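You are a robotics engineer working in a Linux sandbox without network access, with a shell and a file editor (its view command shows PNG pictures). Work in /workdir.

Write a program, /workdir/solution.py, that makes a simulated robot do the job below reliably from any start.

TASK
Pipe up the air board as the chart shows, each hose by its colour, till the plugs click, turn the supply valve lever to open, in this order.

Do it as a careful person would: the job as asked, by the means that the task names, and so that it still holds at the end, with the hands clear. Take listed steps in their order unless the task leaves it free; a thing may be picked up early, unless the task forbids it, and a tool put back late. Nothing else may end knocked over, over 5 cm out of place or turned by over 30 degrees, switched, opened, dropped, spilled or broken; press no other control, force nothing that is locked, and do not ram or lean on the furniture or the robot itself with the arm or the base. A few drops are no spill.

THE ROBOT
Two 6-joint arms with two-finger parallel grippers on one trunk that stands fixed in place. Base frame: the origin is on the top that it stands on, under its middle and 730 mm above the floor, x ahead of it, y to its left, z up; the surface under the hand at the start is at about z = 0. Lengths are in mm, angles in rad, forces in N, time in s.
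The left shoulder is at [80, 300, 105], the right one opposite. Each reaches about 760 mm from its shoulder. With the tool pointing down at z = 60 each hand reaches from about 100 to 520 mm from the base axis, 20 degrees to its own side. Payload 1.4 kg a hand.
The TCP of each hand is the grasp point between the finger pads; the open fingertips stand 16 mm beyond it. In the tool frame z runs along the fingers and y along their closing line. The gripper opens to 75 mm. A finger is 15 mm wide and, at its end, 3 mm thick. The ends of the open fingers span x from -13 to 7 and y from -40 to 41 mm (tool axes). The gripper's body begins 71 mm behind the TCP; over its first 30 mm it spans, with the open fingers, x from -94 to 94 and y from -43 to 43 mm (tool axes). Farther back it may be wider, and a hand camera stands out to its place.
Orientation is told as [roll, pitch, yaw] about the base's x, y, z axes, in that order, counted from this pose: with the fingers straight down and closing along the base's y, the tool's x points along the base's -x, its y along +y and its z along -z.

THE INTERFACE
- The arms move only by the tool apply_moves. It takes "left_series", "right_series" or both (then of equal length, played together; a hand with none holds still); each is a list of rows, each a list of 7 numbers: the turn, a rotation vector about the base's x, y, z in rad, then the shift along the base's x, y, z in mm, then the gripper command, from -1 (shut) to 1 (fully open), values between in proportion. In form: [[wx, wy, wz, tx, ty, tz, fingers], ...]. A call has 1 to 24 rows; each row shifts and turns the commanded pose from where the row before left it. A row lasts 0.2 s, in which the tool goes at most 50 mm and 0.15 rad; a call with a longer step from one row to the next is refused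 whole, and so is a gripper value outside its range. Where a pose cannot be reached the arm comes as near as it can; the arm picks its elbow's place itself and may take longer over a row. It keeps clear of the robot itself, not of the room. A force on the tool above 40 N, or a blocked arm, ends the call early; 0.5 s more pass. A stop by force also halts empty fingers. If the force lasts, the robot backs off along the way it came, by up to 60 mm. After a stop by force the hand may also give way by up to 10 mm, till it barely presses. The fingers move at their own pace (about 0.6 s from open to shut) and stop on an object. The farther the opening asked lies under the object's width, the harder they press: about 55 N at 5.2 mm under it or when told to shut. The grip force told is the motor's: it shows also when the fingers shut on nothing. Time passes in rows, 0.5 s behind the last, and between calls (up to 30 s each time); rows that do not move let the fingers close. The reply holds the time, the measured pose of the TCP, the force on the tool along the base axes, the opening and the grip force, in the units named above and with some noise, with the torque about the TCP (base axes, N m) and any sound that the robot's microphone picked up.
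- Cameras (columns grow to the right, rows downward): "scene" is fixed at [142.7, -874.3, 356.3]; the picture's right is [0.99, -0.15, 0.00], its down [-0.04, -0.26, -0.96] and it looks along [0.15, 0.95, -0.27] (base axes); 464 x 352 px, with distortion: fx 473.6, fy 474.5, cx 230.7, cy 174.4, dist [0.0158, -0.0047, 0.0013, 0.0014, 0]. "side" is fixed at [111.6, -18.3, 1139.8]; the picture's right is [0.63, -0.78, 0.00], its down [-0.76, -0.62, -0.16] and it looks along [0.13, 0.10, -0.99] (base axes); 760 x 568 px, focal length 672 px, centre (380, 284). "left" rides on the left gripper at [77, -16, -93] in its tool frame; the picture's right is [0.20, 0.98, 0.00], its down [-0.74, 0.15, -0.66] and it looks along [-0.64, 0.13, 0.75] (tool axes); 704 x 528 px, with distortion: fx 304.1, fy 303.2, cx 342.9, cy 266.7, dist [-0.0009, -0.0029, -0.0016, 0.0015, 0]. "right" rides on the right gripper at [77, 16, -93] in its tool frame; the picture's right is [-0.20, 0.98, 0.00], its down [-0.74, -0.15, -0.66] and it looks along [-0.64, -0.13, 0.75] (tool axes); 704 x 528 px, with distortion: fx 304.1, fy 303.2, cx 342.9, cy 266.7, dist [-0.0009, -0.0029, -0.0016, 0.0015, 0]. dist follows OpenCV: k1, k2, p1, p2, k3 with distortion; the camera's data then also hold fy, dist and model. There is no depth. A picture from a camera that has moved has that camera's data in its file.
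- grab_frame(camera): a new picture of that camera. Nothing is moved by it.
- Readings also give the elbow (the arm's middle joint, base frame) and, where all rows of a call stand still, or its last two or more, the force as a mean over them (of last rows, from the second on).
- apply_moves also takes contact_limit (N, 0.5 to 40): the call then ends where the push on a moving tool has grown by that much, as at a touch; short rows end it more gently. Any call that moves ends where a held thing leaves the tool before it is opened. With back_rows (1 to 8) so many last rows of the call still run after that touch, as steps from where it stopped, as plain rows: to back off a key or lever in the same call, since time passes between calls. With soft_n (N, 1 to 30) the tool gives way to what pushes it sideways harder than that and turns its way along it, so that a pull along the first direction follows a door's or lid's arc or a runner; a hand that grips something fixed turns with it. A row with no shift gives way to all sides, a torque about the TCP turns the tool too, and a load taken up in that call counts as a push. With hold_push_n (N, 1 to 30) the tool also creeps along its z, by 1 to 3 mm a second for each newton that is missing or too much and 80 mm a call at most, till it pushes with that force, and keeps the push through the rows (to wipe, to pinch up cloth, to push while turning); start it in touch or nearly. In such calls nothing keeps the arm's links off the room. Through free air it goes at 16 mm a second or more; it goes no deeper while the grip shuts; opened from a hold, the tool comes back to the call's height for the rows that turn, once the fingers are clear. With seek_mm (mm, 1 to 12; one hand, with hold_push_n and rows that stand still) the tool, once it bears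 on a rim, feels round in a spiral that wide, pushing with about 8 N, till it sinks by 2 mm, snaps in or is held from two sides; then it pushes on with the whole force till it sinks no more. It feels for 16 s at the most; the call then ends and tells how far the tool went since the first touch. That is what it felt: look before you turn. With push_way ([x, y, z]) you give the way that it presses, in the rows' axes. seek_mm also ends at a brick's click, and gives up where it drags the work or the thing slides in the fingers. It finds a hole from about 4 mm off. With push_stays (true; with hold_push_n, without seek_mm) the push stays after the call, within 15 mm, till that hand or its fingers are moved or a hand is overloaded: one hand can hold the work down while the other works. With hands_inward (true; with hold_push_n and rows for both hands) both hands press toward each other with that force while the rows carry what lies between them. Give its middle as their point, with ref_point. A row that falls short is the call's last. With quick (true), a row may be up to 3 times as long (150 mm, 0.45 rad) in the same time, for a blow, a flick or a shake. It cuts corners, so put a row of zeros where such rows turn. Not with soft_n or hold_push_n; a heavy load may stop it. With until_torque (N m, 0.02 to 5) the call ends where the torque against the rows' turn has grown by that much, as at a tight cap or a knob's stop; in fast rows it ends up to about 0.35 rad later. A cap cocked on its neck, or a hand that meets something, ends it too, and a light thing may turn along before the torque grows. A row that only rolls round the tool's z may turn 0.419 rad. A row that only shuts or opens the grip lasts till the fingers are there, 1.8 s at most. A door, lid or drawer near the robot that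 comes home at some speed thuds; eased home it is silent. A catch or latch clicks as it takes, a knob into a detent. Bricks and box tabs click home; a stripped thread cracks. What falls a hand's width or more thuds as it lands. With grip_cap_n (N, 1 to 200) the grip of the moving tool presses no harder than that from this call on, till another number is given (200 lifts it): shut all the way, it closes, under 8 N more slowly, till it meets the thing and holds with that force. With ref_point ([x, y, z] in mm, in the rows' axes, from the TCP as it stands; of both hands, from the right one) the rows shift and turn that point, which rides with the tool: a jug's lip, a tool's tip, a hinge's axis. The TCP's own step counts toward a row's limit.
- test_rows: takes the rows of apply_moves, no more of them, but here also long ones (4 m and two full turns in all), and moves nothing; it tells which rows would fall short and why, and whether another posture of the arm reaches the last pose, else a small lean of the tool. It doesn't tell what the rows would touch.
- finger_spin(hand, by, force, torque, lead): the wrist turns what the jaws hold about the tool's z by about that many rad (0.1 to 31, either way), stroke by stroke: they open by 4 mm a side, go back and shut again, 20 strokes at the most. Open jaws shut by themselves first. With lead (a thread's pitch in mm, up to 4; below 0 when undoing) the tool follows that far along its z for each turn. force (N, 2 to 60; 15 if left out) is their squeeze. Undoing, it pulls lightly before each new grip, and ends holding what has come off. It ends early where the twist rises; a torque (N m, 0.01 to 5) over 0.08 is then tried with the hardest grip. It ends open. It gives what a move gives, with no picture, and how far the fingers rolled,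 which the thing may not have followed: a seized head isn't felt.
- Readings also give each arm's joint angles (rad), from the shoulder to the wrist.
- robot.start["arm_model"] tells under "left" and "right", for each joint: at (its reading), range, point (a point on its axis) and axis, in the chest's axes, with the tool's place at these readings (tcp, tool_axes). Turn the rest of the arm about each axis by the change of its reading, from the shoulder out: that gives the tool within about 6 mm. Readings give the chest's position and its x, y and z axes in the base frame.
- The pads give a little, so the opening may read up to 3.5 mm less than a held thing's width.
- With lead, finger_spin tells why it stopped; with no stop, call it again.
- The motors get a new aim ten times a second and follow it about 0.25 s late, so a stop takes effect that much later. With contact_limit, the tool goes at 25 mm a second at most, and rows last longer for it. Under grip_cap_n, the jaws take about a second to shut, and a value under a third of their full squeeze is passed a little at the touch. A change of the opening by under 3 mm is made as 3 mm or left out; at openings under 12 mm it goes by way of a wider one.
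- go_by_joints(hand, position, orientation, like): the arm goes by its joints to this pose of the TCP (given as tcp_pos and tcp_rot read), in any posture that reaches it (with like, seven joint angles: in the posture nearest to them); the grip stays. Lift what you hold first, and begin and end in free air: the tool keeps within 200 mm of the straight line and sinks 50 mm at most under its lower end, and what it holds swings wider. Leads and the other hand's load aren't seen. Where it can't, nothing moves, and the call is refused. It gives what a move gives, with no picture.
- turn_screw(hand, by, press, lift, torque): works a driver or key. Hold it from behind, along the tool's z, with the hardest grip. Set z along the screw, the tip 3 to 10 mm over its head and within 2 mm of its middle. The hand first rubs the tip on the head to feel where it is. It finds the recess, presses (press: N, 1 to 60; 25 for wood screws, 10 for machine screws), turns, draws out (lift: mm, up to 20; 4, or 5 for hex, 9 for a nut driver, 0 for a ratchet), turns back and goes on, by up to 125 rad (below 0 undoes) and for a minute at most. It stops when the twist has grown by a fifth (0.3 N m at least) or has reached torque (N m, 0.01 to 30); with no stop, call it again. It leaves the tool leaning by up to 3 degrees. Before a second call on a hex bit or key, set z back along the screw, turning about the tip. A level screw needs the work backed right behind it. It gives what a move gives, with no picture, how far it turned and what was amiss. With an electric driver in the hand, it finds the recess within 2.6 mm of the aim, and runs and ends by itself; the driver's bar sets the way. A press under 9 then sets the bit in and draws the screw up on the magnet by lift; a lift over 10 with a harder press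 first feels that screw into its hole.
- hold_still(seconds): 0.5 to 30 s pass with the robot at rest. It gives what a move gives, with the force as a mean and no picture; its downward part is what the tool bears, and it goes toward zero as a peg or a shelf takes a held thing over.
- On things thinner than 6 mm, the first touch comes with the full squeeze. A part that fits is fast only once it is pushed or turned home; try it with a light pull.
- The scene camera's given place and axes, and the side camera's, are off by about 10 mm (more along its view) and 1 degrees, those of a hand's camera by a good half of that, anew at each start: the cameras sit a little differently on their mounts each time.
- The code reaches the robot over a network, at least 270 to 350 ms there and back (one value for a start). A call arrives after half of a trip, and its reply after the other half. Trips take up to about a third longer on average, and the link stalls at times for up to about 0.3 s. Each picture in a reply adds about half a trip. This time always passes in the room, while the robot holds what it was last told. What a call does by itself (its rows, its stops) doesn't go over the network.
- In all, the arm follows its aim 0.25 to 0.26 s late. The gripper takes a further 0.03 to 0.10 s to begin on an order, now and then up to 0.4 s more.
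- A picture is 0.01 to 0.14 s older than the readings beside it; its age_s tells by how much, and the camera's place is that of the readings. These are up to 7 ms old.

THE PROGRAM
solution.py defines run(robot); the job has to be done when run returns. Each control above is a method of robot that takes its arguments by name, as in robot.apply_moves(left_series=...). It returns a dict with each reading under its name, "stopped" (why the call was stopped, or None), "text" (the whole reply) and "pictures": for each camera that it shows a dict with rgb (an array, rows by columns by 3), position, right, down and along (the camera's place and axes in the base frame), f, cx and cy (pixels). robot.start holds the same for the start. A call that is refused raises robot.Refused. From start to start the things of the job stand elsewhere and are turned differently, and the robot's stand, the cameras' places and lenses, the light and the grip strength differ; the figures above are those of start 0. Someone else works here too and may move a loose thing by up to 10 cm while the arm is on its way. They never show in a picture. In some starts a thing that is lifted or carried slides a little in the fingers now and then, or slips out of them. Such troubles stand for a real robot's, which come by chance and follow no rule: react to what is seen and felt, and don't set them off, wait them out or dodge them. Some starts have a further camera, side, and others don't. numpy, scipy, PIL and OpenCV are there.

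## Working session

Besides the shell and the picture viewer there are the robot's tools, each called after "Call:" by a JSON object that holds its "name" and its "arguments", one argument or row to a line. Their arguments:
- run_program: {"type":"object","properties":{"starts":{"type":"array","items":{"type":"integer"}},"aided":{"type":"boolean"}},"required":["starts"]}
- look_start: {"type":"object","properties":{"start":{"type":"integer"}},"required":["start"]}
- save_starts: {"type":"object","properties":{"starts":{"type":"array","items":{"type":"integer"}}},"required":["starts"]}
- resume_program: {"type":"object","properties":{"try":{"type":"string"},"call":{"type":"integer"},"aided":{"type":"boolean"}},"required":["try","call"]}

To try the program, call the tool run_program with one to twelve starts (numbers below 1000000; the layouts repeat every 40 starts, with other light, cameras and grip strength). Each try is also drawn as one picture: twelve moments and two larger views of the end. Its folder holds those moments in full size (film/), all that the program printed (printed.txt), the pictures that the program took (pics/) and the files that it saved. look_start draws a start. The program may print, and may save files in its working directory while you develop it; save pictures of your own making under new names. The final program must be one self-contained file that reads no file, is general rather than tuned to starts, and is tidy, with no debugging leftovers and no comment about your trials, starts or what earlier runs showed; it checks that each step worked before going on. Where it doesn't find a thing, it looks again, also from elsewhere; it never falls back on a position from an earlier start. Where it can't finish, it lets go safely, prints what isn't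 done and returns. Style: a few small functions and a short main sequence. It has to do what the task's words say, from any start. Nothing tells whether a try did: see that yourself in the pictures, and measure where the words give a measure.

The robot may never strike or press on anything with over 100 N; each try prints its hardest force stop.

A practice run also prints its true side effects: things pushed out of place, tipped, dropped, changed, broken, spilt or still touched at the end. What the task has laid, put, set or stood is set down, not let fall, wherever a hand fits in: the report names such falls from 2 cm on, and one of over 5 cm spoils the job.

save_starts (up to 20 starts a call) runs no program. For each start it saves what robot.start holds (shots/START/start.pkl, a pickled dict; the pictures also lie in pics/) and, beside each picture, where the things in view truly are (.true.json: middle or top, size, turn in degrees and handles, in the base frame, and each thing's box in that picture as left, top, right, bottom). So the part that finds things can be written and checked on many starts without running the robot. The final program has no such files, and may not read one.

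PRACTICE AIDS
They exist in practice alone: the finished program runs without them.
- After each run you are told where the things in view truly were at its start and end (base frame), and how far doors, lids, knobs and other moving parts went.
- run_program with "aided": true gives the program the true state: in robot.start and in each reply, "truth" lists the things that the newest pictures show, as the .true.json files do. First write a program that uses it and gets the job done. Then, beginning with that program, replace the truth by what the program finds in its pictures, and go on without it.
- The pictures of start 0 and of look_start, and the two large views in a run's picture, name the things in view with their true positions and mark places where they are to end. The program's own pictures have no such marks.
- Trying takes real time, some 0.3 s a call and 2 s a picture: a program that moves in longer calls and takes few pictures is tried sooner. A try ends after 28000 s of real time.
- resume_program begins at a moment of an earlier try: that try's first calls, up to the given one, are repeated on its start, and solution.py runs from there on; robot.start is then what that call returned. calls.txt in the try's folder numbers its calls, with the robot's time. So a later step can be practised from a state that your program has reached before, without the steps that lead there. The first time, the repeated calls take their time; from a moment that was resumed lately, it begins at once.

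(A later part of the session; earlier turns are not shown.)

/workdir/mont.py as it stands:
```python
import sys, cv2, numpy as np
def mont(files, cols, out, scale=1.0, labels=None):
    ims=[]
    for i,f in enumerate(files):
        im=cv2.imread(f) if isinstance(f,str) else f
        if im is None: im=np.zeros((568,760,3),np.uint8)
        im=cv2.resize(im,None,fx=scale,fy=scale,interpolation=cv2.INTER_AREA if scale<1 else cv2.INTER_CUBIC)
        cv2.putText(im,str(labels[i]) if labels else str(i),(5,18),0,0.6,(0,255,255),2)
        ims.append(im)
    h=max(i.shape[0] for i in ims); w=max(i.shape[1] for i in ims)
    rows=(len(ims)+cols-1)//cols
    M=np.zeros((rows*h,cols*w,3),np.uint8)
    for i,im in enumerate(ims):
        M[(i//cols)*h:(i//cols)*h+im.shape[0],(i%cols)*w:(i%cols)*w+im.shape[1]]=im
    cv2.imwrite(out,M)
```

Call:
{"name": "run_program", "arguments": {
  "starts": [0],
  "aided": true
}}

```text
start 0: the program ran to its end; ended at 99 s after 76 calls; force stops 0; side effects: none; picture: runs/004_start0/film.png
truly, at the start (base frame, mm): yellow air hose middle [176.0, 254.0, 5.0]; yellow hose plug middle [288.0, 287.0, 7.0], turned -98.0 degrees; yellow hose plug middle [263.0, 182.0, 7.0], turned -103.0 degrees; white air hose middle [279.0, 204.0, 4.0]; white hose plug middle [374.0, 265.0, 7.0], turned -84.0 degrees; white hose plug middle [385.0, 166.0, 7.0], turned -83.0 degrees; green air hose middle [267.0, 16.0, 4.0]; green hose plug middle [361.0, 76.0, 7.0], turned -85.0 degrees; green hose plug middle [373.0, -24.0, 7.0], turned -84.0 degrees; blue air hose middle [186.0, 4.0, 8.0]; blue hose plug middle [294.0, -2.0, 7.0], turned -120.0 degrees; blue hose plug middle [258.0, -82.0, 7.0], turned -115.0 degrees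; red air hose middle [244.0, -99.0, 4.0]; red hose plug middle [356.0, -116.0, 7.0], turned -125.0 degrees; red hose plug middle [299.0, -198.0, 7.0], turned -125.0 degrees; supply valve lever middle [516.0, 83.0, 81.0], turned to 0.0 degrees (shut 0.0, open 90.0)
truly, at the end (base frame, mm): yellow air hose middle [176.0, 254.0, 5.0]; yellow hose plug middle [288.0, 287.0, 7.0], turned -98.0 degrees; yellow hose plug middle [263.0, 182.0, 7.0], turned -103.0 degrees; white air hose middle [279.0, 204.0, 4.0]; white hose plug middle [374.0, 265.0, 7.0], turned -84.0 degrees; white hose plug middle [385.0, 166.0, 7.0], turned -83.0 degrees; green air hose middle [267.0, 16.0, 4.0]; green hose plug middle [361.0, 76.0, 7.0], turned -85.0 degrees; green hose plug middle [373.0, -24.0, 7.0], turned -84.0 degrees; blue air hose middle [186.0, 4.0, 8.0]; blue hose plug middle [294.0, -2.0, 7.0], turned -120.0 degrees; blue hose plug middle [258.0, -82.0, 7.0], turned -115.0 degrees; red air hose middle [244.0, -99.0, 4.0]; red hose plug middle [356.0, -116.0, 7.0], turned -125.0 degrees; red hose plug middle [299.0, -198.0, 7.0], turned -125.0 degrees; supply valve lever middle [516.0, 83.0, 81.0], turned to 0.0 degrees (shut 0.0, open 90.0)
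truly, parts that move: supply valve lever turns from 0 (shut) to 90 (open) degrees: 0 at the start, 0 to 0 on the way, 0 at the end
03, 0.005] [-2.4, -1.0, 0.0] None 0.0
left [400. 360. 140.] [0, 0, 0] -> 48.0 [398.5, 360.5, 141.4] [-0.01, -0.01, 0.0] [-4.9, -0.2, -2.4] None 0.0
left [470. 360. 140.] [0, -0.1, 0] -> 49.7 [469.1, 361.9, 141.3] [0.003, -0.114, -0.005] [-5.7, 0.3, -2.8] None 0.0
left [470. 240. 140.] [0, -0.1, 0] -> 52.5 [470.1, 239.6, 141.3] [-0.012, -0.115, -0.005] [4.5, 1.0, 2.8] None 0.0
left [470. 120. 140.] [0, -0.1, 0] -> 54.4 [468.5, 230.8, 140.7] [-0.01, -0.113, -0.003] [-5.7, 0.2, -2.1] None 0.0
left [470.  20. 140.] [0, -0.1, 0] -> 56.1 [468.3, 208.5, 139.1] [-0.012, -0.115, -0.005] [-5.7, 2.2, -3.2] None 0.0
left [400.  20. 100.] [0, -0.3, 0.6] -> 59.3 [397.5, 208.7, 93.5] [0.0, -0.295, 0.595] [2.9, 0.4, 0.4] None 0.0
left [400. 250. 100.] [0, -0.3, -0.6] -> 63.3 [396.3, 438.6, 96.6] [0.005, -0.307, -0.598] [-2.0, -2.9, -0.3] None 0.0
left [400. 450. 100.] [0, -0.3, -0.6] -> 66.1 [396.2, 628.1, 99.9] [0.007, -0.304, -0.599] [-4.8, -6.8, -3.5] None 0.0
left [300. 300. 120.] [0, 0, 0] -> 69.2 [299.1, 479.0, 113.6] [-0.011, -0.018, -0.004] [1.3, 0.6, -0.7] None 75.1
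right [ 300. -300.  120.] [0, 0, 0] -> 71.7 [298.4, -299.8, 122.0] [0.007, 0.002, 0.005] [-0.7, -0.7, -0.7] None 75.1
right [ 300. -300.  120.] [0, 0, 0] -> 74.1 [298.5, -299.4, 121.7] [0.003, 0.004, -0.001] [-1.2, 0.1, -0.1] None 56.1
right [ 300. -300.  120.] [0, 0, 0] -> 76.4 [298.5, -299.6, 121.7] [0.005, 0.004, -0.003] [-1.8, 0.4, -0.5] None 38.1
right [ 300. -300.  120.] [0, 0, 0] -> 78.6 [298.6, -299.6, 121.7] [0.005, 0.004, -0.001] [-0.9, 0.6, 0.9] None 23.1
right [ 300. -300.  120.] [0, 0, 0] -> 80.7 [298.6, -299.9, 121.5] [0.0, 0.005, -0.002] [-1.4, 0.1, 0.6] None 12.9
right [ 300. -300.  120.] [0, 0, 0] -> 82.9 [298.6, -299.8, 121.5] [0.002, 0.005, -0.002] [-1.3, -0.7, -0.5] None 0.0
right [ 470. -300.  130.] [0, -0.1, 0] -> 85.8 [471.6, -300.9, 137.6] [0.0, -0.119, -0.002] [1.8, -0.2, 2.5] None 0.0
right [ 470. -200.  130.] [0, -0.1, 0] -> 88.2 [468.7, -200.3, 132.7] [0.005, -0.105, 0.009] [-1.5, -0.8, -0.3] None 0.0
right [ 470. -100.  130.] [0, -0.1, 0] -> 89.9 [467.7, -190.8, 132.0] [0.004, -0.103, 0.005] [-5.0, -2.2, -2.5] None 0.0
right [ 400. -100.   80.] [0, -0.6, 0] -> 92.8 [393.6, -191.6, 69.0] [-0.007, -0.576, 0.009] [-1.3, -1.1, -3.1] None 0.0
right [ 400. -200.   80.] [0, -0.6, 0] -> 95.3 [400.0, -288.6, 77.1] [0.001, -0.593, -0.008] [1.9, 0.9, 0.4] None 0.0
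right [ 400. -300.   80.] [0, -0.6, 0] -> 97.9 [397.7, -388.7, 78.4] [-0.005, -0.609, -0.005] [-2.3, 1.7, -1.7] None 0.0
```

```bash
cd /workdir; head -24 runs/004_start0/printed.txt; python3 -c "
from mont import *
import glob,pickle
f=sorted(glob.glob('runs/004_start0/pics/0[0-9][0-9]_*.png'))[4:]
print(len(f))
mont(f[:20],5,'v/a.png',0.55);mont(f[20:],5,'v/b.png',0.55,list(range(20,60)))
L=pickle.load(open('runs/004_start0/log.pkl','rb'))
print(L[18][1]['text'])
"
```

```text
right [ 250. -400.  150.] [0, 0, 0] -> 2.1 [254.9, -399.9, 150.0] [-0.007, -0.004, -0.002] [1.4, -0.6, 0.5] None 75.1
left [300. 300. 120.] [0, 0, 0] -> 4.0 [299.9, 297.7, 118.9] [-0.009, 0.012, 0.005] [3.5, -0.3, 1.2] None 75.1
left [300. 300. 120.] [0, 0, 0] -> 6.4 [299.7, 297.7, 118.9] [-0.009, 0.012, 0.002] [1.9, 0.6, 0.5] None 56.1
left [300. 300. 120.] [0, 0, 0] -> 8.7 [299.7, 297.8, 118.9] [-0.007, 0.012, 0.002] [1.8, 0.2, 0.6] None 38.1
left [300. 300. 120.] [0, 0, 0] -> 11.0 [299.6, 297.9, 118.9] [-0.007, 0.012, 0.002] [1.0, -0.6, 0.0] None 23.1
left [300. 300. 120.] [0, 0, 0] -> 13.3 [299.6, 297.9, 118.9] [-0.007, 0.012, 0.002] [1.4, 0.3, 0.5] None 12.9
left [300. 300. 120.] [0, 0, 0] -> 15.5 [299.6, 298.0, 118.9] [-0.007, 0.012, 0.002] [2.0, -1.6, 0.9] None 0.0
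left [420. 380. 110.] [0, -0.4, 0] -> 18.2 [415.9, 379.3, 109.7] [0.007, -0.393, 0.0] [-0.7, -1.6, 0.0] None 0.0
left [420. 260. 110.] [0, -0.4, 0] -> 20.9 [418.2, 259.2, 105.5] [-0.003, -0.384, -0.009] [0.1, -0.3, -1.7] None 0.0
left [420. 140. 110.] [0, -0.4, 0] -> 23.7 [419.0, 140.4, 111.6] [-0.009, -0.403, -0.007] [-2.6, 2.1, -1.3] None 0.0
left [420.  20. 110.] [0, -0.4, 0] -> 26.4 [419.0, 20.3, 112.9] [-0.009, -0.399, -0.005] [-3.3, 3.4, -1.5] None 0.0
left [400. -80. 120.] [0, -0.5, -0.3] -> 28.9 [398.9, -80.0, 122.6] [-0.017, -0.503, -0.288] [-3.0, 4.8, -2.5] None 0.0
left [ 390. -130.  120.] [0, -0.7, -0.6] -> 31.6 [391.6, -128.4, 112.3] [0.005, -0.684, -0.595] [2.8, -4.4, 0.4] None 0.0
left [400. -80.  80.] [0, -0.8, -0.4] -> 33.9 [398.1, -82.9, 73.7] [0.007, -0.779, -0.419] [1.8, -4.7, 0.1] None 0.0
left [400.   0.  60.] [0, -0.8, 0] -> 36.6 [399.7, -3.5, 55.7] [0.0, -0.796, -0.018] [0.5, -0.7, -0.5] None 0.0
left [400. 120.  60.] [0, -0.8, 0] -> 39.3 [399.9, 119.8, 57.4] [0.009, -0.796, -0.002] [0.4, -1.3, 0.8] None 0.0
left [400. 240.  60.] [0, -0.8, 0] -> 42.0 [400.0, 239.9, 58.0] [0.004, -0.794, 0.001] [1.5, -1.6, 0.9] None 0.0
left [400. 360.  60.] [0, -0.8, 0] -> 44.7 [396.9, 359.8, 59.6] [0.002, -0.803, 0.005] [-2.4, -1.0, 0.0] None 0.0
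left [400. 360. 140.] [0, 0, 0] -> 48.0 [398.5, 360.5, 141.4] [-0.01, -0.01, 0.0] [-4.9, -0.2, -2.4] None 0.0
left [470. 360. 140.] [0, -0.1, 0] -> 49.7 [469.1, 361.9, 141.3] [0.003, -0.114, -0.005] [-5.7, 0.3, -2.8] None 0.0
left [470. 240. 140.] [0, -0.1, 0] -> 52.5 [470.1, 239.6, 141.3] [-0.012, -0.115, -0.005] [4.5, 1.0, 2.8] None 0.0
left [470. 120. 140.] [0, -0.1, 0] -> 54.4 [468.5, 230.8, 140.7] [-0.01, -0.113, -0.003] [-5.7, 0.2, -2.1] None 0.0
left [470.  20. 140.] [0, -0.1, 0] -> 56.1 [468.3, 208.5, 139.1] [-0.012, -0.115, -0.005] [-5.7, 2.2, -3.2] None 0.0
left [400.  20. 100.] [0, -0.3, 0.6] -> 59.3 [397.5, 208.7, 93.5] [0.0, -0.295, 0.595] [2.9, 0.4, 0.4] None 0.0
37
time: 52.5
left_tcp_pos: [470.1, 239.6, 141.3]
left_tcp_rot: [-0.012, -0.115, -0.005]
left_contact_force: [4.5, 1.0, 2.8]
left_mean force: [-3.45, 0.09, -1.84]
left_torque: [-0.04, 0.06, -0.02]
left_width: 0.0
left_finger_force: 42.6
left_joint angles: [0.134, 0.7, 0.0, 0.796, 1.531, 1.574, 0.129]
left_elbow: [248.0, 274.9, 306.8]
right_tcp_pos: [253.3, -399.7, 149.8]
right_tcp_rot: [-0.005, 0.0, -0.002]
right_contact_force: [1.3, 0.2, 0.2]
right_mean force: [0.9, -0.1, 0.23]
right_torque: [-0.02, -0.05, -0.04]
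right_width: 75.1
right_finger_force: 0.0
right_joint angles: [-0.394, -0.056, 0.0, 1.782, 1.414, 1.576, -0.393]
right_elbow: [65.0, -301.9, 369.0]
left joints allow a turn about the tool's z of: [0.0, -1.92]
chest position: [0.0, 0.1, 105.1]
chest axes: [[1.0, 0.0, 0.0], [0.0, 1.0, 0.0], [0.0, 0.0, 1.0]]
```

View /workdir/v/a.png

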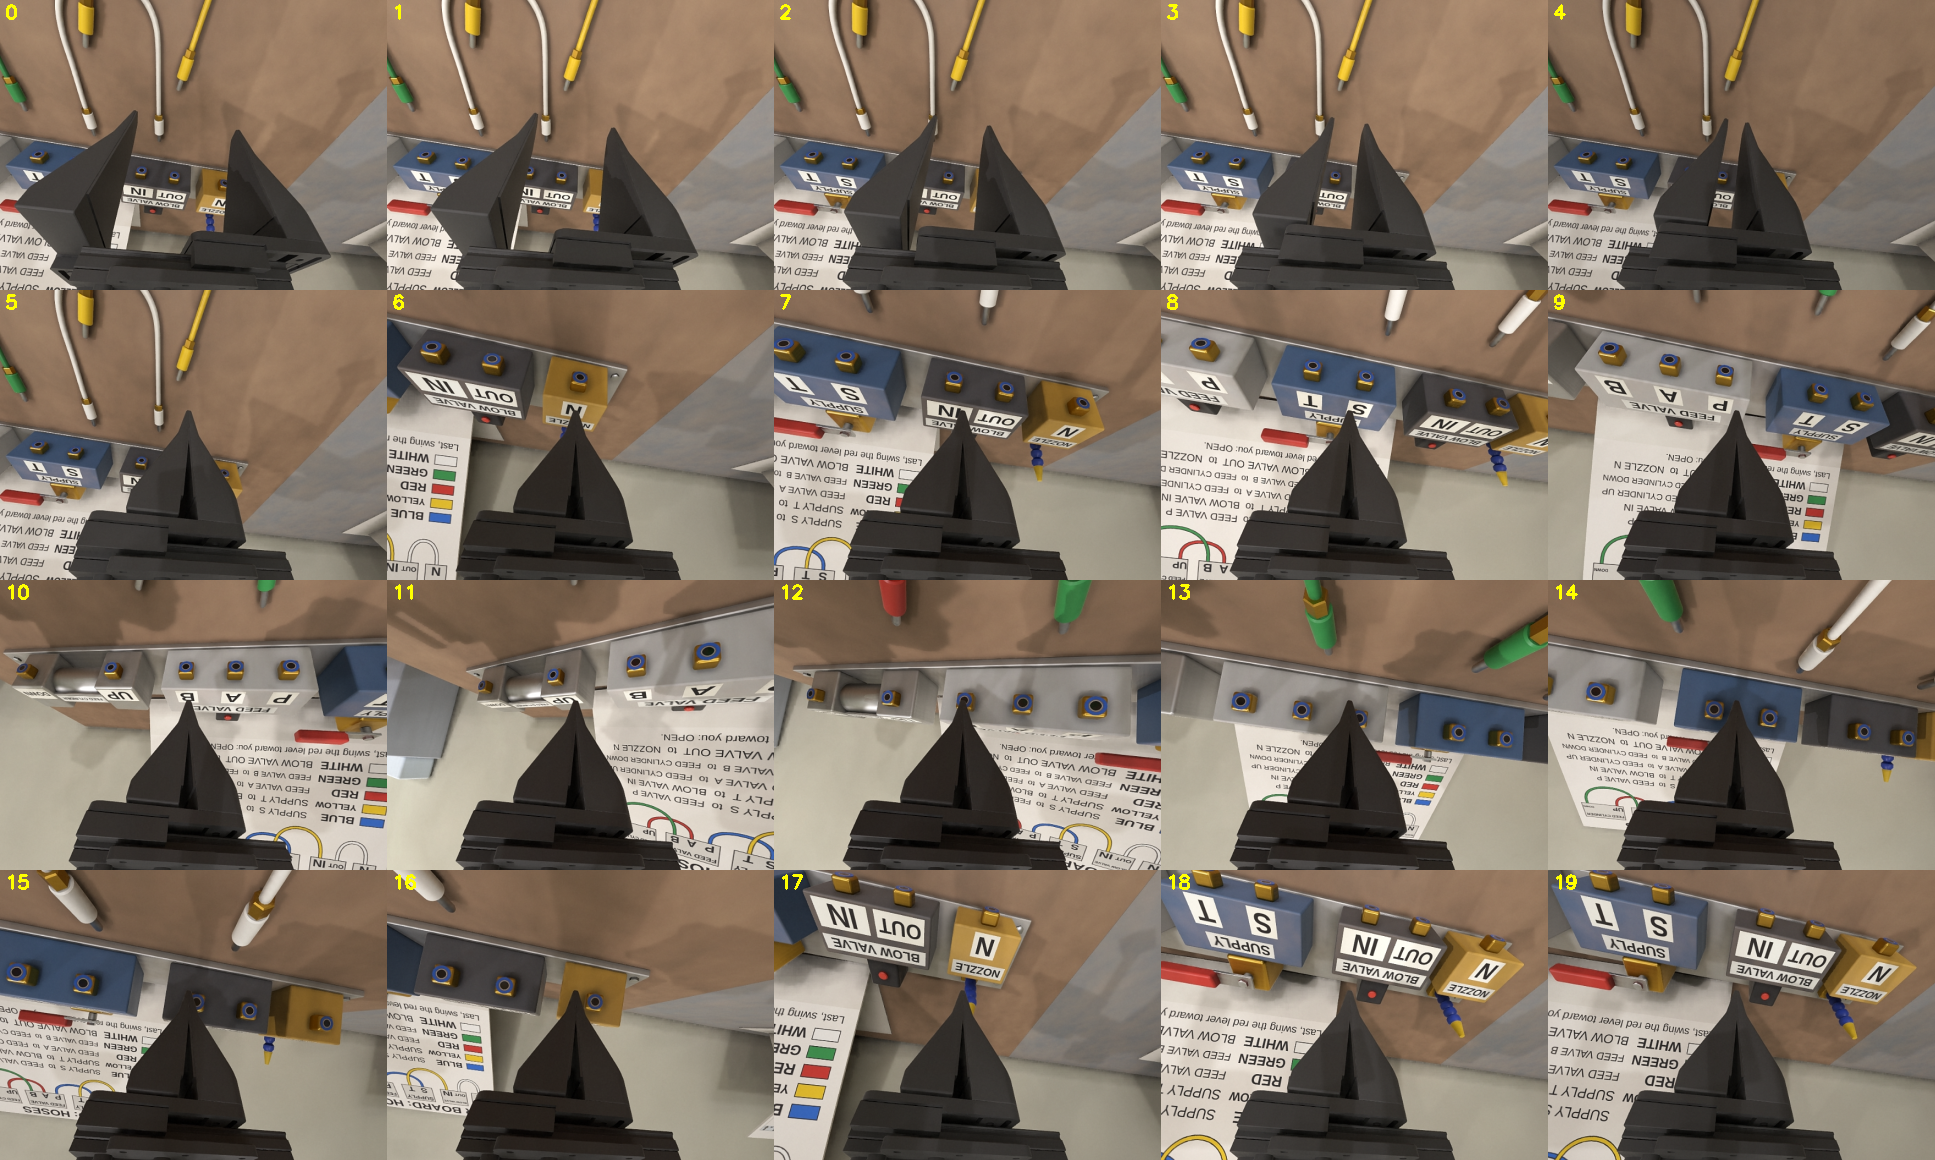

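View /workdir/v/b.png

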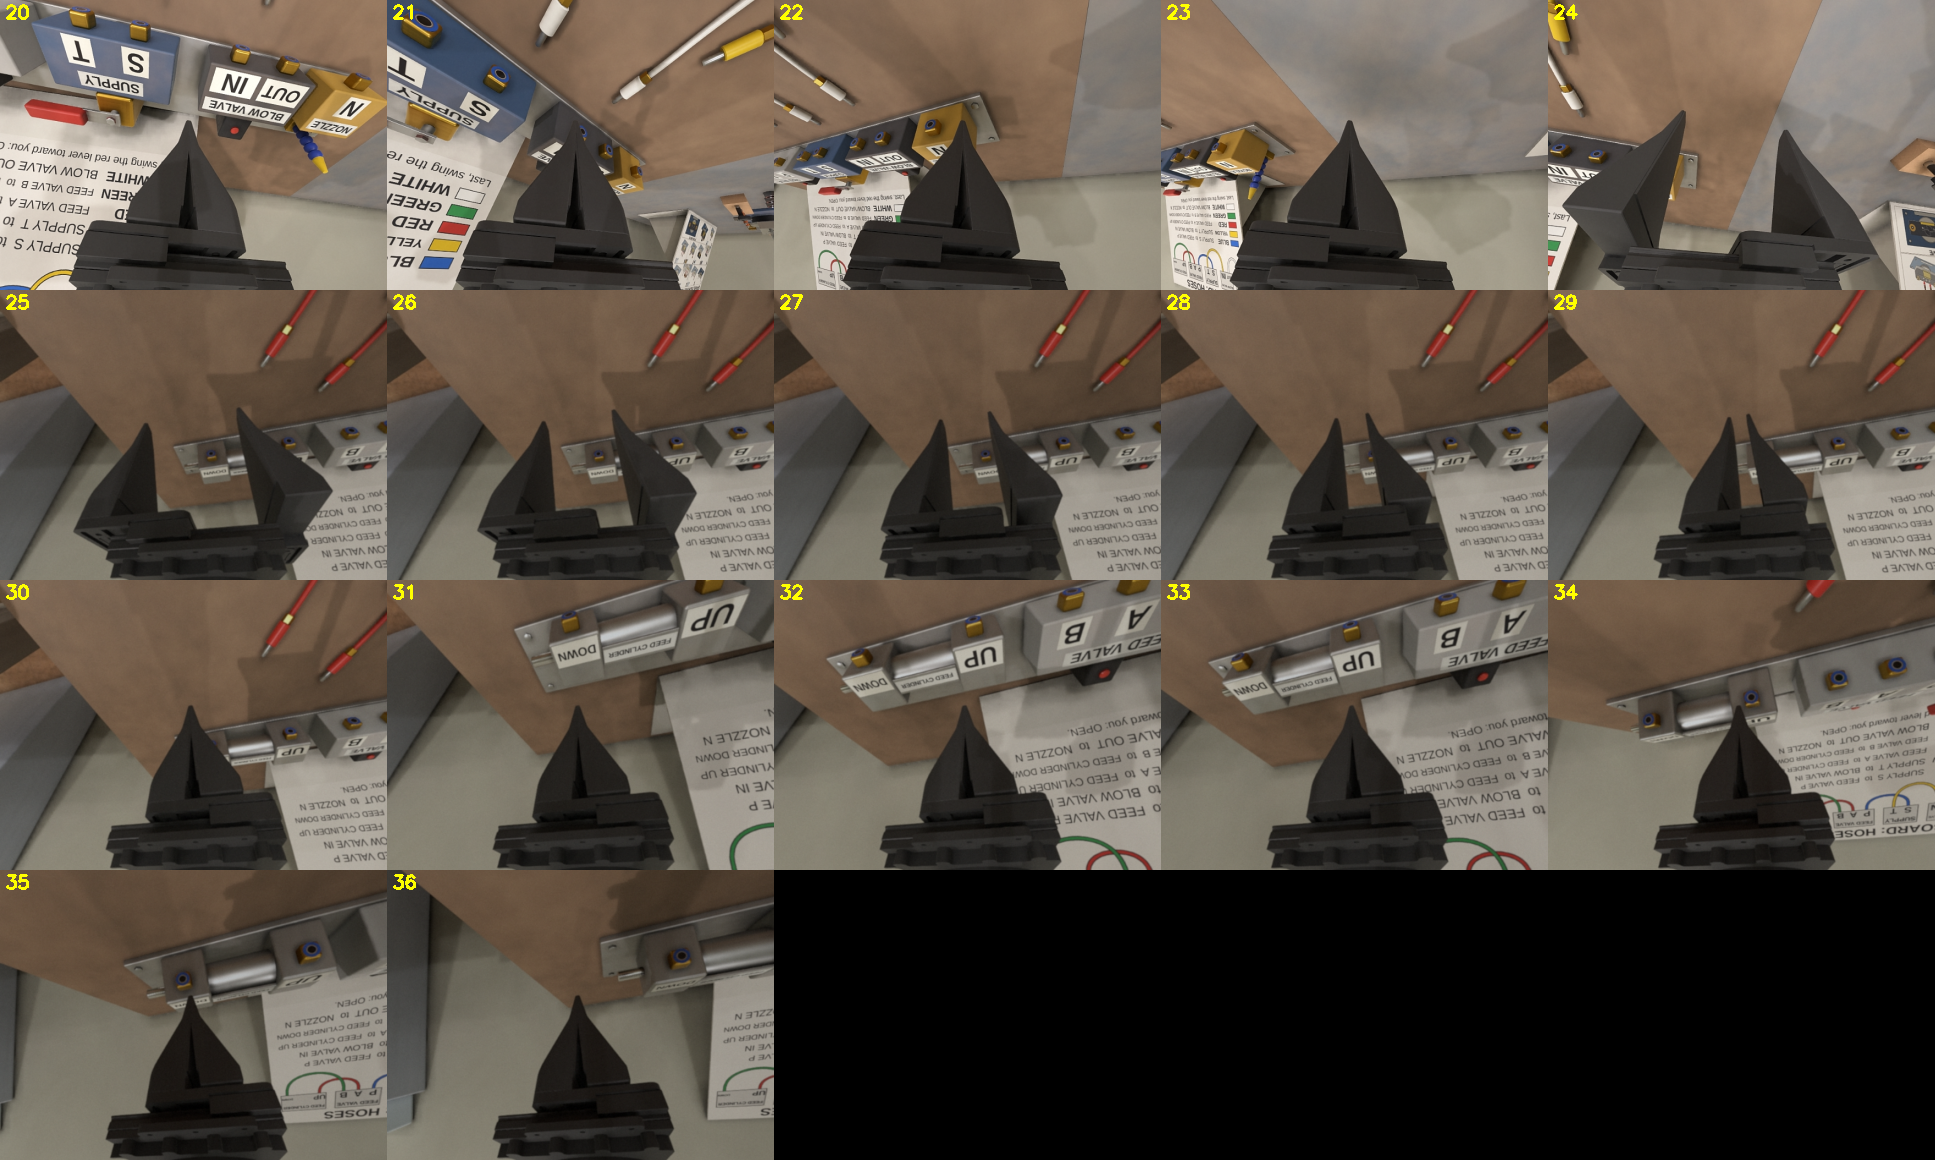

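```bash
cd /workdir; cat > zoom.py <<'E'
import cv2,numpy as np,pickle
def grid(im,x0,y0,x1,y1,s,step=20):
    c=cv2.resize(im[y0:y1,x0:x1],None,fx=s,fy=s,interpolation=cv2.INTER_CUBIC)
    for x in range((x0//step+1)*step,x1,step):
        X=int((x-x0+.5)*s); cv2.line(c,(X,0),(X,6),(0,255,255),1)
        if x%(2*step)==0: cv2.putText(c,str(x),(X-12,18),0,0.4,(0,255,255),1)
    for y in range((y0//step+1)*step,y1,step):
        Y=int((y-y0+.5)*s); cv2.line(c,(0,Y),(6,Y),(0,255,255),1); cv2.putText(c,str(y),(8,Y+4),0,0.4,(0,255,255),1)
    return c
E
python3 -c "
from zoom import *
L=pickle.load(open('runs/004_start0/log.pkl','rb'))
def im(i): return L[i][2]['pictures'][L[i][0]]['rgb'][:,:,::-1].copy()
cv2.imwrite('v/a.png',np.vstack([grid(im(i),0,0,704,300,2) for i in (7,8,9)]))
cv2.imwrite('v/b.png',np.vstack([grid(im(i),0,0,704,300,2) for i in (10,18,32)]))
"
```

```text
(no output)
```

View /workdir/v/a.png

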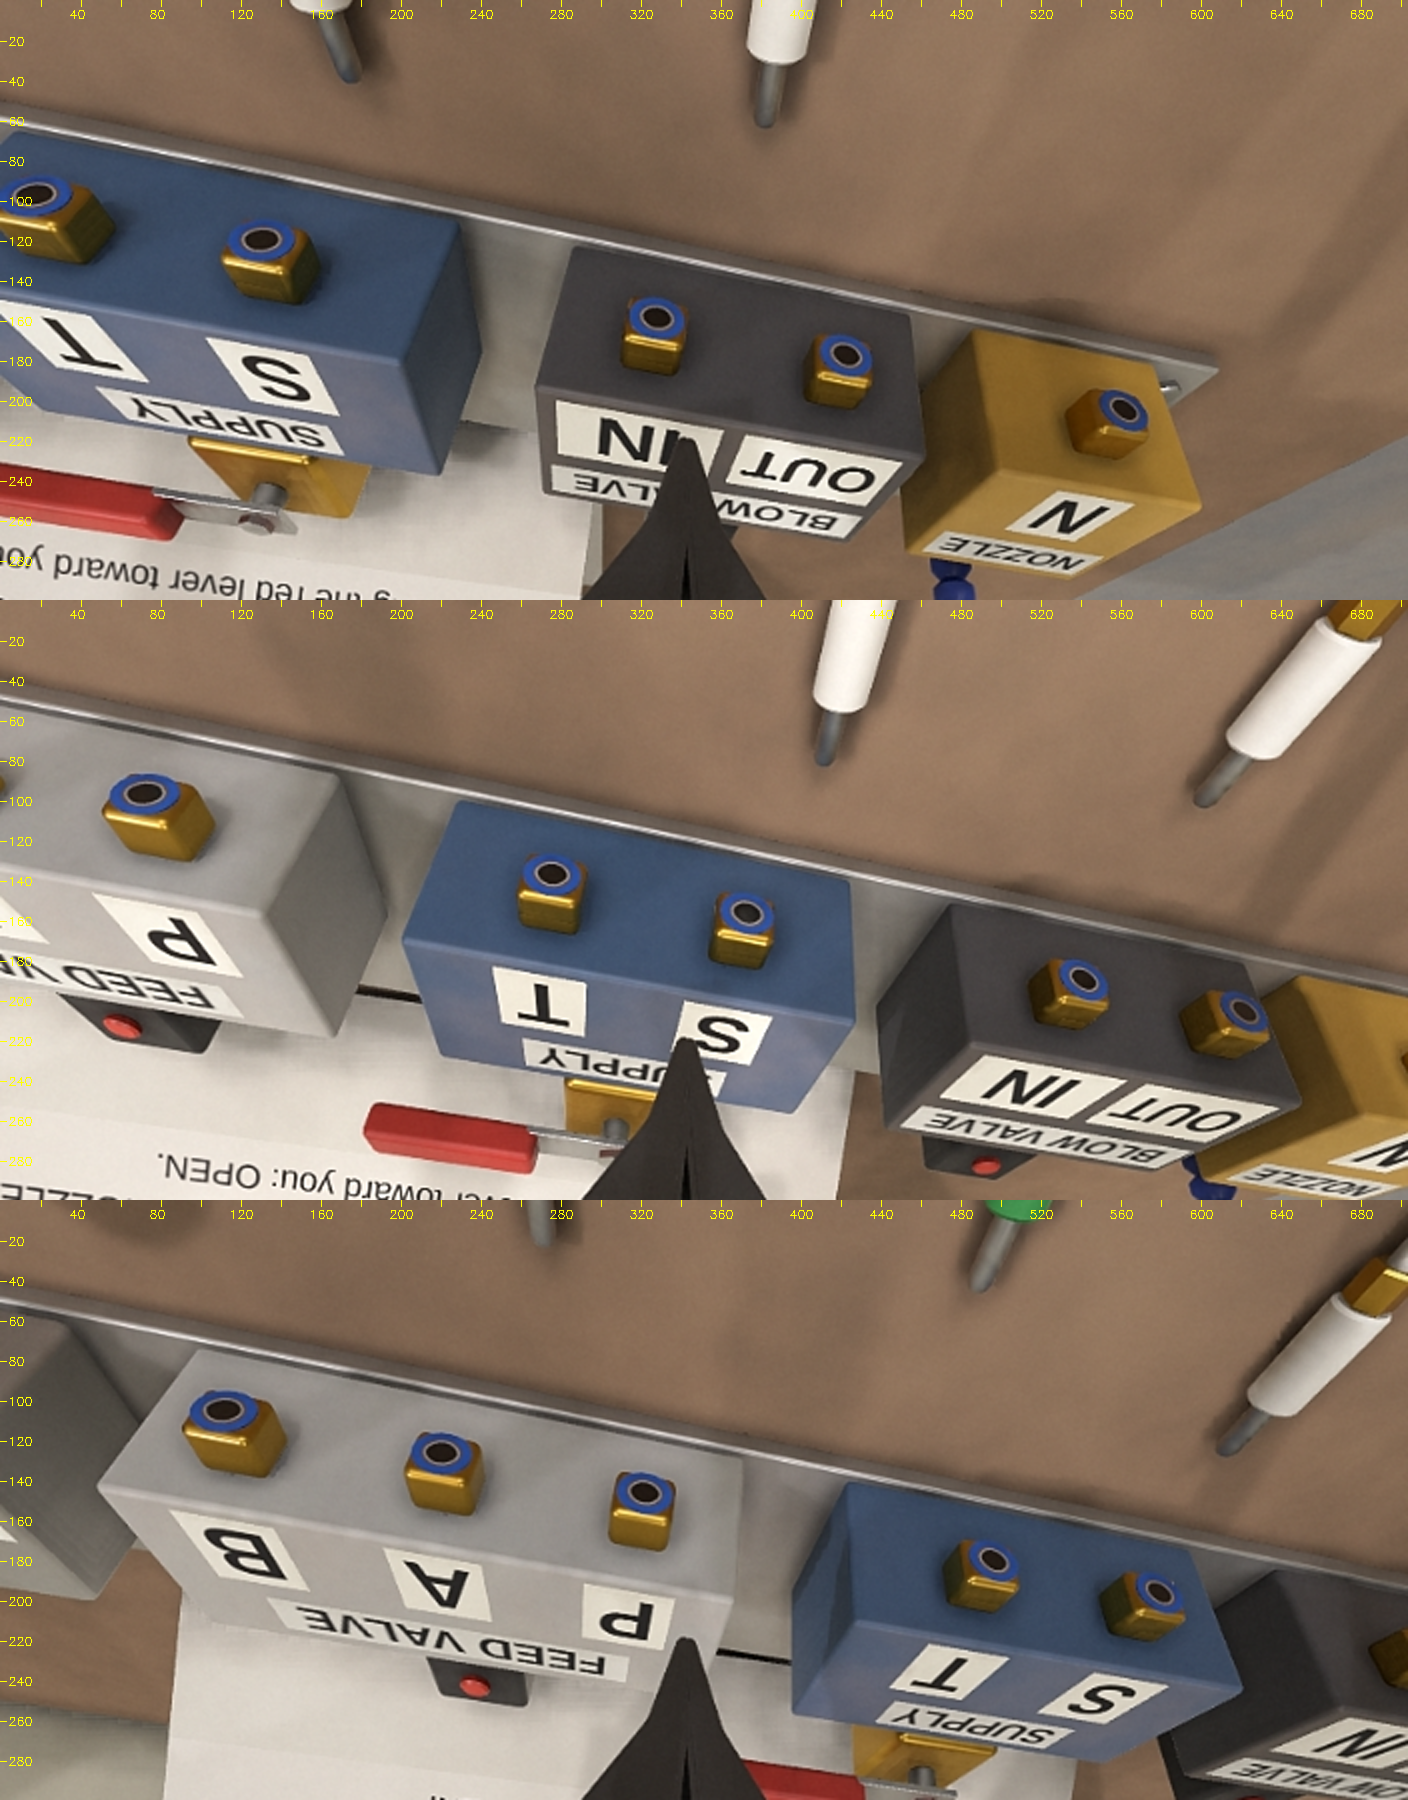

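View /workdir/v/b.png

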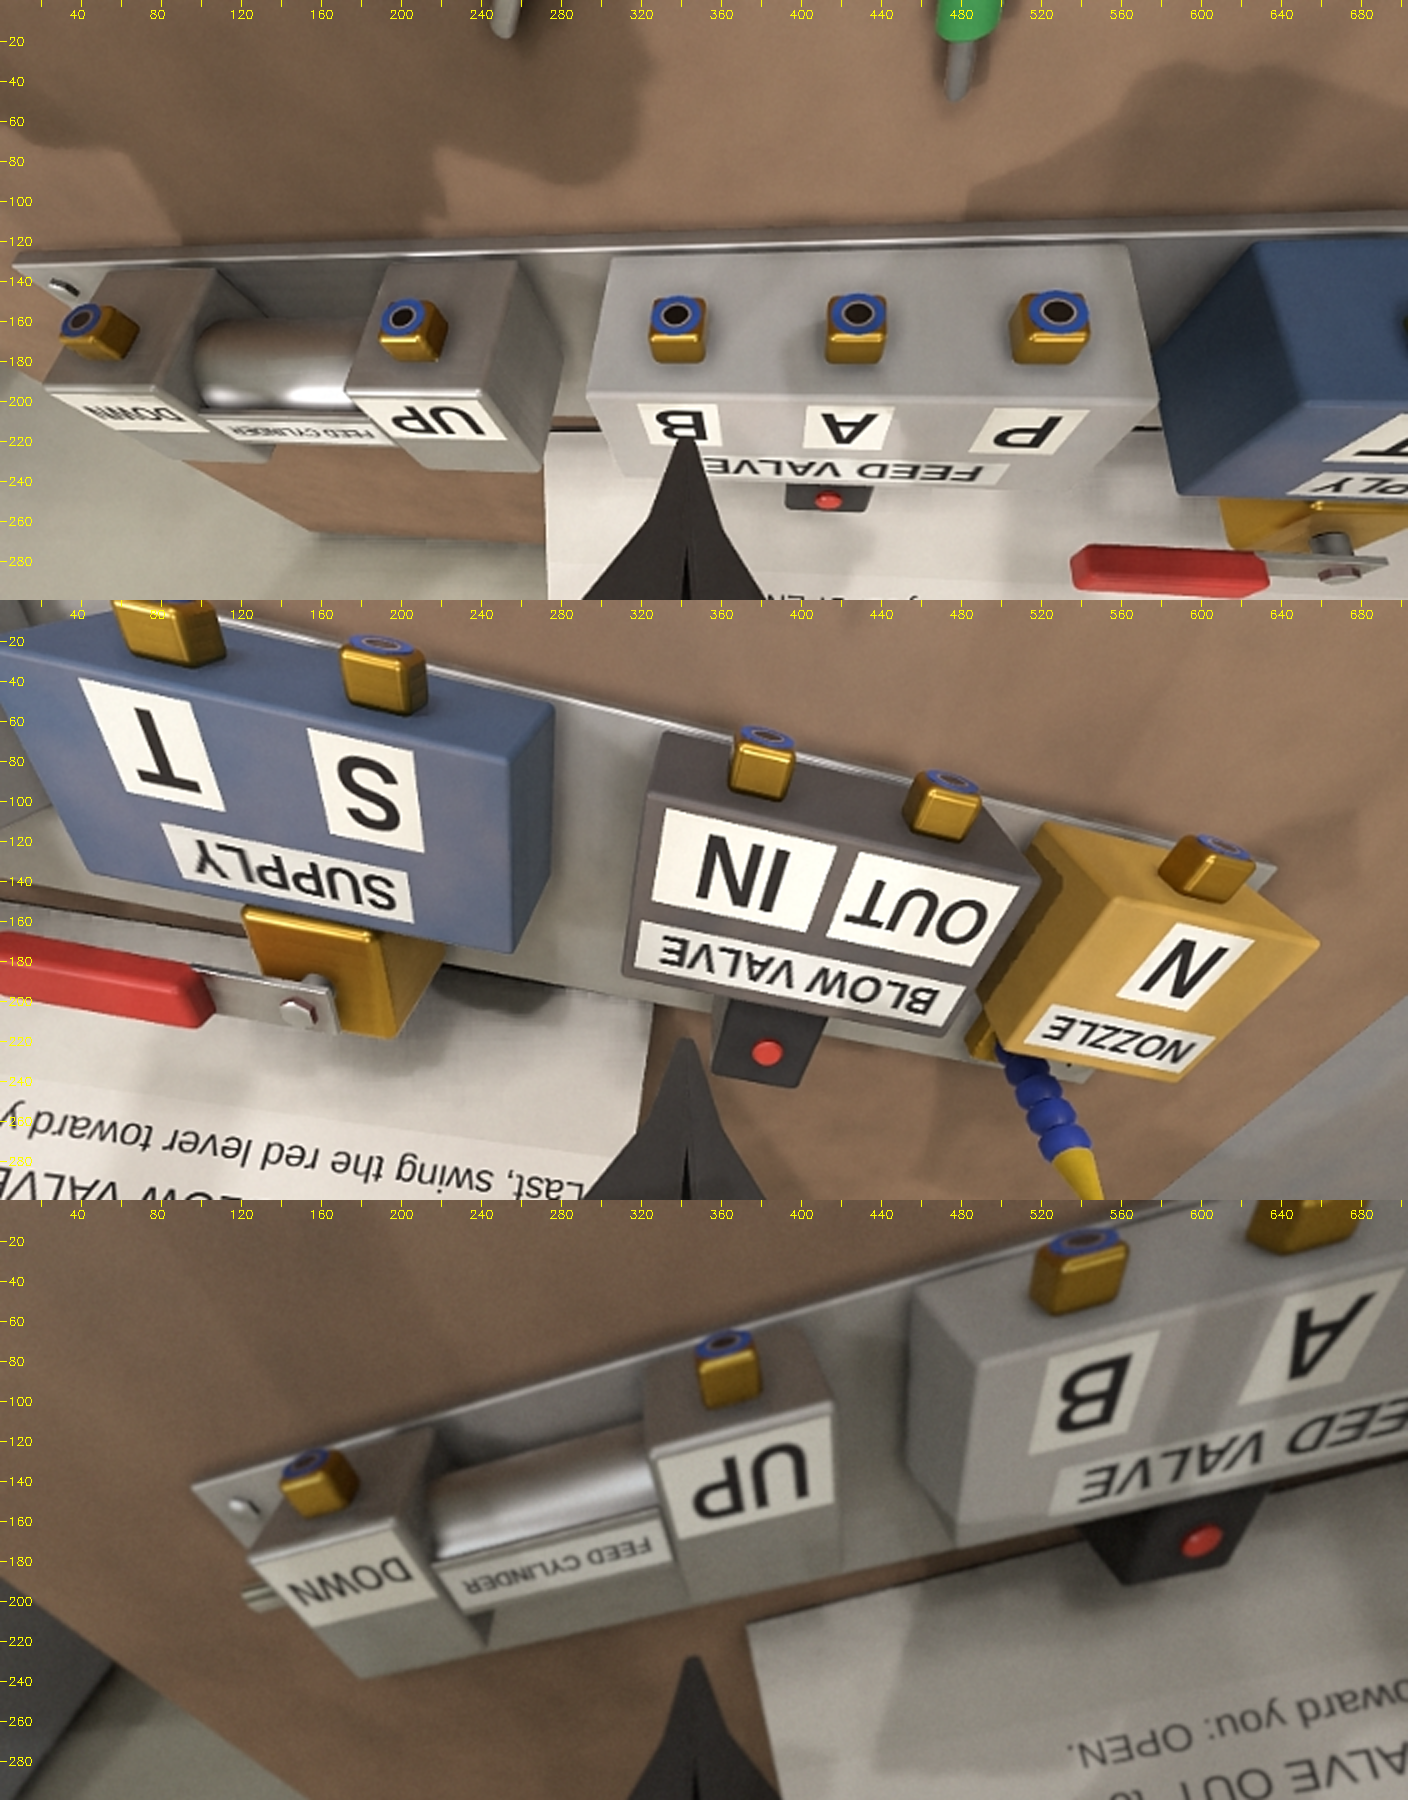

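```bash
cd /workdir; cat > ba0.py <<'E'
import numpy as np,pickle
from scipy.optimize import least_squares
from scipy.spatial.transform import Rotation as Rot
L=pickle.load(open('runs/004_start0/log.pkl','rb'))
txt={
(7,0):"p T 35 196;p S 262 239;p IN 656 318;p OUT 846 355;p N 1123 409;b blue bf+ 459 224;b blue tf+ 402 358;b blue tb+ 440 474;b dark bf- 575 246;b dark bf+ 910 316;b dark tf- 536 386;b dark tf+ 923 458;b dark tb- 546 493;b dark tb+ 851 543;b yel bf- 975 330;b yel bf+ 1151 365;b yel tf- 1000 472;b yel tf+ 1201 509;b yel tb- 910 555;b yel tb+ 1070 578;b plate tf+ 1218 370;l S f- 207 337;l S f+ 308 356;l S b- 243 398;l S b+ 341 416;l SUP f- 99 387;l SUP f+ 327 426;l SUP b+ 344 456;l IN f- 557 401;l IN f+ 724 428;l IN b- 557 453;l OUT f- 745 435;l OUT f+ 904 463;l OUT b- 727 481;l OUT b+ 870 506;l N f- 1048 490;l N f+ 1132 505;l N b- 1007 530;l N b+ 1088 542;v v 256 522",
(8,600):"p P 143 793;p T 552 874;p S 746 913;p IN 1082 979;p OUT 1245 1011;b grey bf+ 335 772;b grey tf+ 260 912;b grey tb+ 333 1037;b blue bf- 458 801;b blue bf+ 849 881;b blue tf- 403 939;b blue tf+ 855 1021;b blue tb- 441 1054;b blue tb+ 792 1113;b dark bf- 952 906;b dark bf+ 1246 962;b dark tf- 969 1043;b dark tf+ 1301 1103;b dark tb- 885 1127;l P f- 92 893;l P f+ 198 913;l P b- 150 958;l P b+ 243 977;l T f- 493 966;l T f+ 589 984;l T b- 501 1021;l T b+ 585 1036;l IN f- 985 1056;l IN f+ 1126 1080;l IN b- 940 1100;l IN b+ 1066 1118",
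(9,1200):"p B 223 1410;p A 441 1452;p P 645 1493;p T 994 1561;p S 1160 1593;b grey bf- 200 1352;b grey bf+ 742 1458;b grey tf- 98 1488;b grey tf+ 733 1601;b blue bf- 848 1484;b blue bf+ 1190 1549;b blue tf- 856 1622;b blue tf+ 1243 1689;b blue tb- 793 1716;b blue tb+ 1100 1761;l B f- 171 1511;l B f+ 270 1528;l B b- 218 1576;l B b+ 309 1591;l A f- 385 1549;l A f+ 479 1565;l A b- 405 1607;l A b+ 491 1622;l P f- 583 1584;l P f+ 673 1600;l P b- 583 1638;l P b+ 664 1650;l FEED f- 268 1597;l FEED f+ 629 1657;l FEED b+ 624 1682",
(10,0):"p DOWN 80 319;p UP 402 317;p B 676 315;p A 858 313;p P 1058 312;b grey bf- 612 257;b grey bf+ 1128 246;b grey tf- 587 394;b grey tf+ 1158 398;b up bf- 388 266;b up bf+ 516 262;b up tf- 345 388;b up tf+ 483 389;b up tb+ 540 471;b up tb- 425 468;b down bf- 110 270;b down bf+ 215 268;b down tf- 45 386;b down tf+ 155 388;b plate tf- 14 266;b blue bf- 1255 243;b blue tf- 1305 402;b blue tb- 1178 494;l A f- 809 405;l A f+ 894 407;l A b- 803 447;l A b+ 880 449;v v 1340 573",
(18,600):"p S 383 643;p IN 768 735;p OUT 952 779;p N 1227 846;b blue tf+ 505 757;b blue bf+ 554 705;b blue tb+ 513 952;b blue tb- 88 870;b dark tf- 647 791;b dark tf+ 1040 880;b dark tb- 622 973;b dark tb+ 945 1038;b dark bf- 665 731;b yel tf- 1117 897;b yel tf+ 1320 943;b yel tb- 1000 1047;b yel tb+ 1177 1082;l T f- 79 678;l T f+ 189 702;l T b- 127 791;l T b+ 225 811;l S f- 307 729;l S f+ 413 753;l S b- 328 833;l S b+ 424 852;l SUP f- 161 823;l SUP f+ 409 873;l SUP b- 182 875;l SUP b+ 414 923;l IN f- 664 807;l IN f+ 837 846;l IN b- 651 897;l IN b+ 807 932;l OUT f- 856 851;l OUT f+ 1019 886;l OUT b- 826 935;l OUT b+ 975 965;l BLOW f- 641 920;l BLOW f+ 963 984;l BLOW b- 634 966;l BLOW b+ 938 1026;l N f- 1167 921;l N f+ 1253 940;l N b- 1117 996;l N b+ 1196 1012;l NOZ f- 1050 1005;l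 NOZ f+ 1215 1039;l NOZ b- 1025 1040;l NOZ b+ 1183 1074;v v 297 1012",
(32,1200):"p DOWN 306 1465;p UP 727 1342;p B 1085 1241;b up tf- 648 1447;b up tf+ 834 1401;b up tb- 692 1598;b up tb+ 842 1560;b down tf- 248 1560;b down tf+ 394 1521;b down tb- 358 1678;b down tb+ 487 1646;l UP f- 657 1452;l UP f+ 831 1414;l UP b- 677 1539;l UP b+ 834 1504;l DOWN f- 260 1568;l DOWN f+ 397 1534;l DOWN b- 313 1629;l DOWN b+ 441 1598;l B f- 1045 1355;l B f+ 1160 1331;l B b- 1029 1455;l B b+ 1133 1429;b grey tf- 980 1361;b grey bf- 912 1292;b grey tb- 957 1548;b plate tf- 192 1487;l CYL f- 444 1580;l CYL f+ 660 1525;l CYL b- 468 1614;l CYL b+ 672 1562"}
on=dict(S='blue',T='blue',SUP='blue',IN='dark',OUT='dark',BLOW='dark',N='yel',NOZ='yel',P='grey',A='grey',B='grey',FEED='grey',UP='up',DOWN='down',CYL='up')
y0=dict(N=380,OUT=310,IN=265,S=155,T=105,P=10,A=-40,B=-90,UP=-185,DOWN=-280,SUP=130,BLOW=290,NOZ=380,FEED=-40,CYL=-230,blue=130,dark=290,yel=380,grey=-40,up=-185,down=-280,plate=50)
par={};obs=[]
def P(n,v): par.setdefault(n,v); return n
for (i,off),s in txt.items():
    for t in s.split(';'):
        t=t.split(); uv=np.array([float(t[-2])/2-.25,(float(t[-1])-off)/2-.25])
        if t[0]=='p': k=(P('px',450),P('py'+t[1],y0[t[1]]),P('pz',27))
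        elif t[0]=='v': k=(P('vx',516),P('vy',130),P('vz',83))
        elif t[0]=='b':
            c=t[2];n=t[1]
            k=(P(n+'_x'+c[1],460 if c[1]=='f' else 500),P(n+'_y'+c[2],y0[n]+(20 if c[2]=='+' else -20)),P('plate_z',4) if c[0]=='b' or n=='plate' else P(n+'_z',50))
        else:
            c=t[2];n=t[1]
            k=(P('l'+n+'_x'+c[0],465 if c[0]=='f' else 480),P('l'+n+'_y'+c[1],y0[n]+(10 if c[1]=='+' else -10)),P(on[n]+'_z',50))
        obs.append((i,k,uv))
names=list(par);ids=[i for i,_ in txt]
import cv2
def cam(i):
    p=L[i][2]['pictures'][L[i][0]]; return p,np.array([p['right'],p['down'],p['along']]).T
def res(x):
    v=dict(zip(names,x)); r=[]; C={}
    for j,i in enumerate(ids):
        d=x[len(names)+6*j:][:6]; p,R=cam(i)
        C[i]=(Rot.from_rotvec(d[:3]).as_matrix()@R,p['position']+d[3:],p); r+=list(d[:3]/0.06)+list(d[3:]/8)
    for i,k,uv in obs:
        R,t,p=C[i]; q=R.T@(np.array([v[a] for a in k])-t)
        K=np.array([[p['f'],0,p['cx']],[0,p['fy'],p['cy']],[0,0,1]])
        r+=list((cv2.projectPoints(q[None],np.zeros(3),np.zeros(3),K,p['dist'])[0].ravel()-uv)/0.7)
    r+=[(v['vx']-516)*10,(v['vy']-130)*10,(v['plate_z']-4)*10]
    return np.array(r)
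x=np.r_[[par[n] for n in names],np.zeros(6*len(ids))]
s=least_squares(res,x,loss='soft_l1')
print(np.sqrt(np.mean(s.fun**2)))
print(', '.join(f'{n}={v:.1f}' for n,v in sorted(zip(names,s.x))))
D=s.x[len(names):].reshape(-1,6); D[:,:3]*=57.3; print(D.round(1))
E
python3 ba0.py
```

```text
1.1248660223465232
blue_xb=493.2, blue_xf=439.6, blue_y+=190.1, blue_y-=69.4, blue_z=59.0, dark_xb=492.1, dark_xf=439.6, dark_y+=330.3, dark_y-=224.5, dark_z=59.4, down_xb=490.6, down_xf=440.1, down_y+=-280.0, down_y-=-327.8, down_z=58.4, grey_xb=492.6, grey_xf=439.3, grey_y+=34.9, grey_y-=-123.4, grey_z=59.6, lA_xb=466.9, lA_xf=442.9, lA_y+=-32.3, lA_y-=-56.5, lBLOW_xb=488.8, lBLOW_xf=473.3, lBLOW_y+=326.4, lBLOW_y-=227.8, lB_xb=466.4, lB_xf=442.5, lB_y+=-83.2, lB_y-=-108.0, lCYL_xb=476.0, lCYL_xf=462.2, lCYL_y+=-209.4, lCYL_y-=-278.1, lDOWN_xb=467.5, lDOWN_xf=444.1, lDOWN_y+=-282.1, lDOWN_y-=-327.2, lFEED_xb=488.8, lFEED_xf=473.4, lFEED_y+=9.3, lFEED_y-=-97.7, lIN_xb=466.9, lIN_xf=442.7, lIN_y+=274.8, lIN_y-=229.8, lNOZ_xb=487.9, lNOZ_xf=474.2, lNOZ_y+=413.0, lNOZ_y-=355.8, lN_xb=465.5, lN_xf=444.0, lN_y+=397.8, lN_y-=370.9, lOUT_xb=466.4, lOUT_xf=442.9, lOUT_y+=326.0, lOUT_y-=280.5, lP_xb=466.7, lP_xf=442.9, lP_y+=19.2, lP_y-=-5.4, lSUP_xb=489.1, lSUP_xf=474.5, lSUP_y+=161.7, lSUP_y-=97.1, lS_xb=467.4, lS_xf=443.5, lS_y+=167.2, lS_y-=142.3, lT_xb=467.6, lT_xf=443.2, lT_y+=116.1, lT_y-=91.4, lUP_xb=468.4, lUP_xf=442.9, lUP_y+=-159.5, lUP_y-=-205.3, plate_xf=436.0, plate_y+=435.8, plate_y-=-371.0, plate_z=4.0, px=426.4, pyA=-44.3, pyB=-95.5, pyDOWN=-304.5, pyIN=251.9, pyN=384.0, pyOUT=302.8, pyP=7.1, pyS=155.5, pyT=104.3, pyUP=-181.7, pz=40.6, up_xb=490.7, up_xf=440.2, up_y+=-158.0, up_y-=-206.6, up_z=57.2, vx=516.0, vy=130.0, vz=76.3, yel_xb=492.1, yel_xf=439.7, yel_y+=414.5, yel_y-=352.2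, yel_z=59.3
[[ -1.    0.9  -1.    2.9   7.   -0.3]
 [ -0.2   0.3  -0.8   1.4   4.1  -1.5]
 [  0.2   1.   -0.9   2.6   2.7  -1.4]
 [  0.8   0.8  -0.7   2.9  -2.2  -2.7]
 [ -1.3   1.1  -0.5   6.4   7.   -0.5]
 [  1.2  -4.2  -2.4 -16.   -4.9  -0.3]]
```

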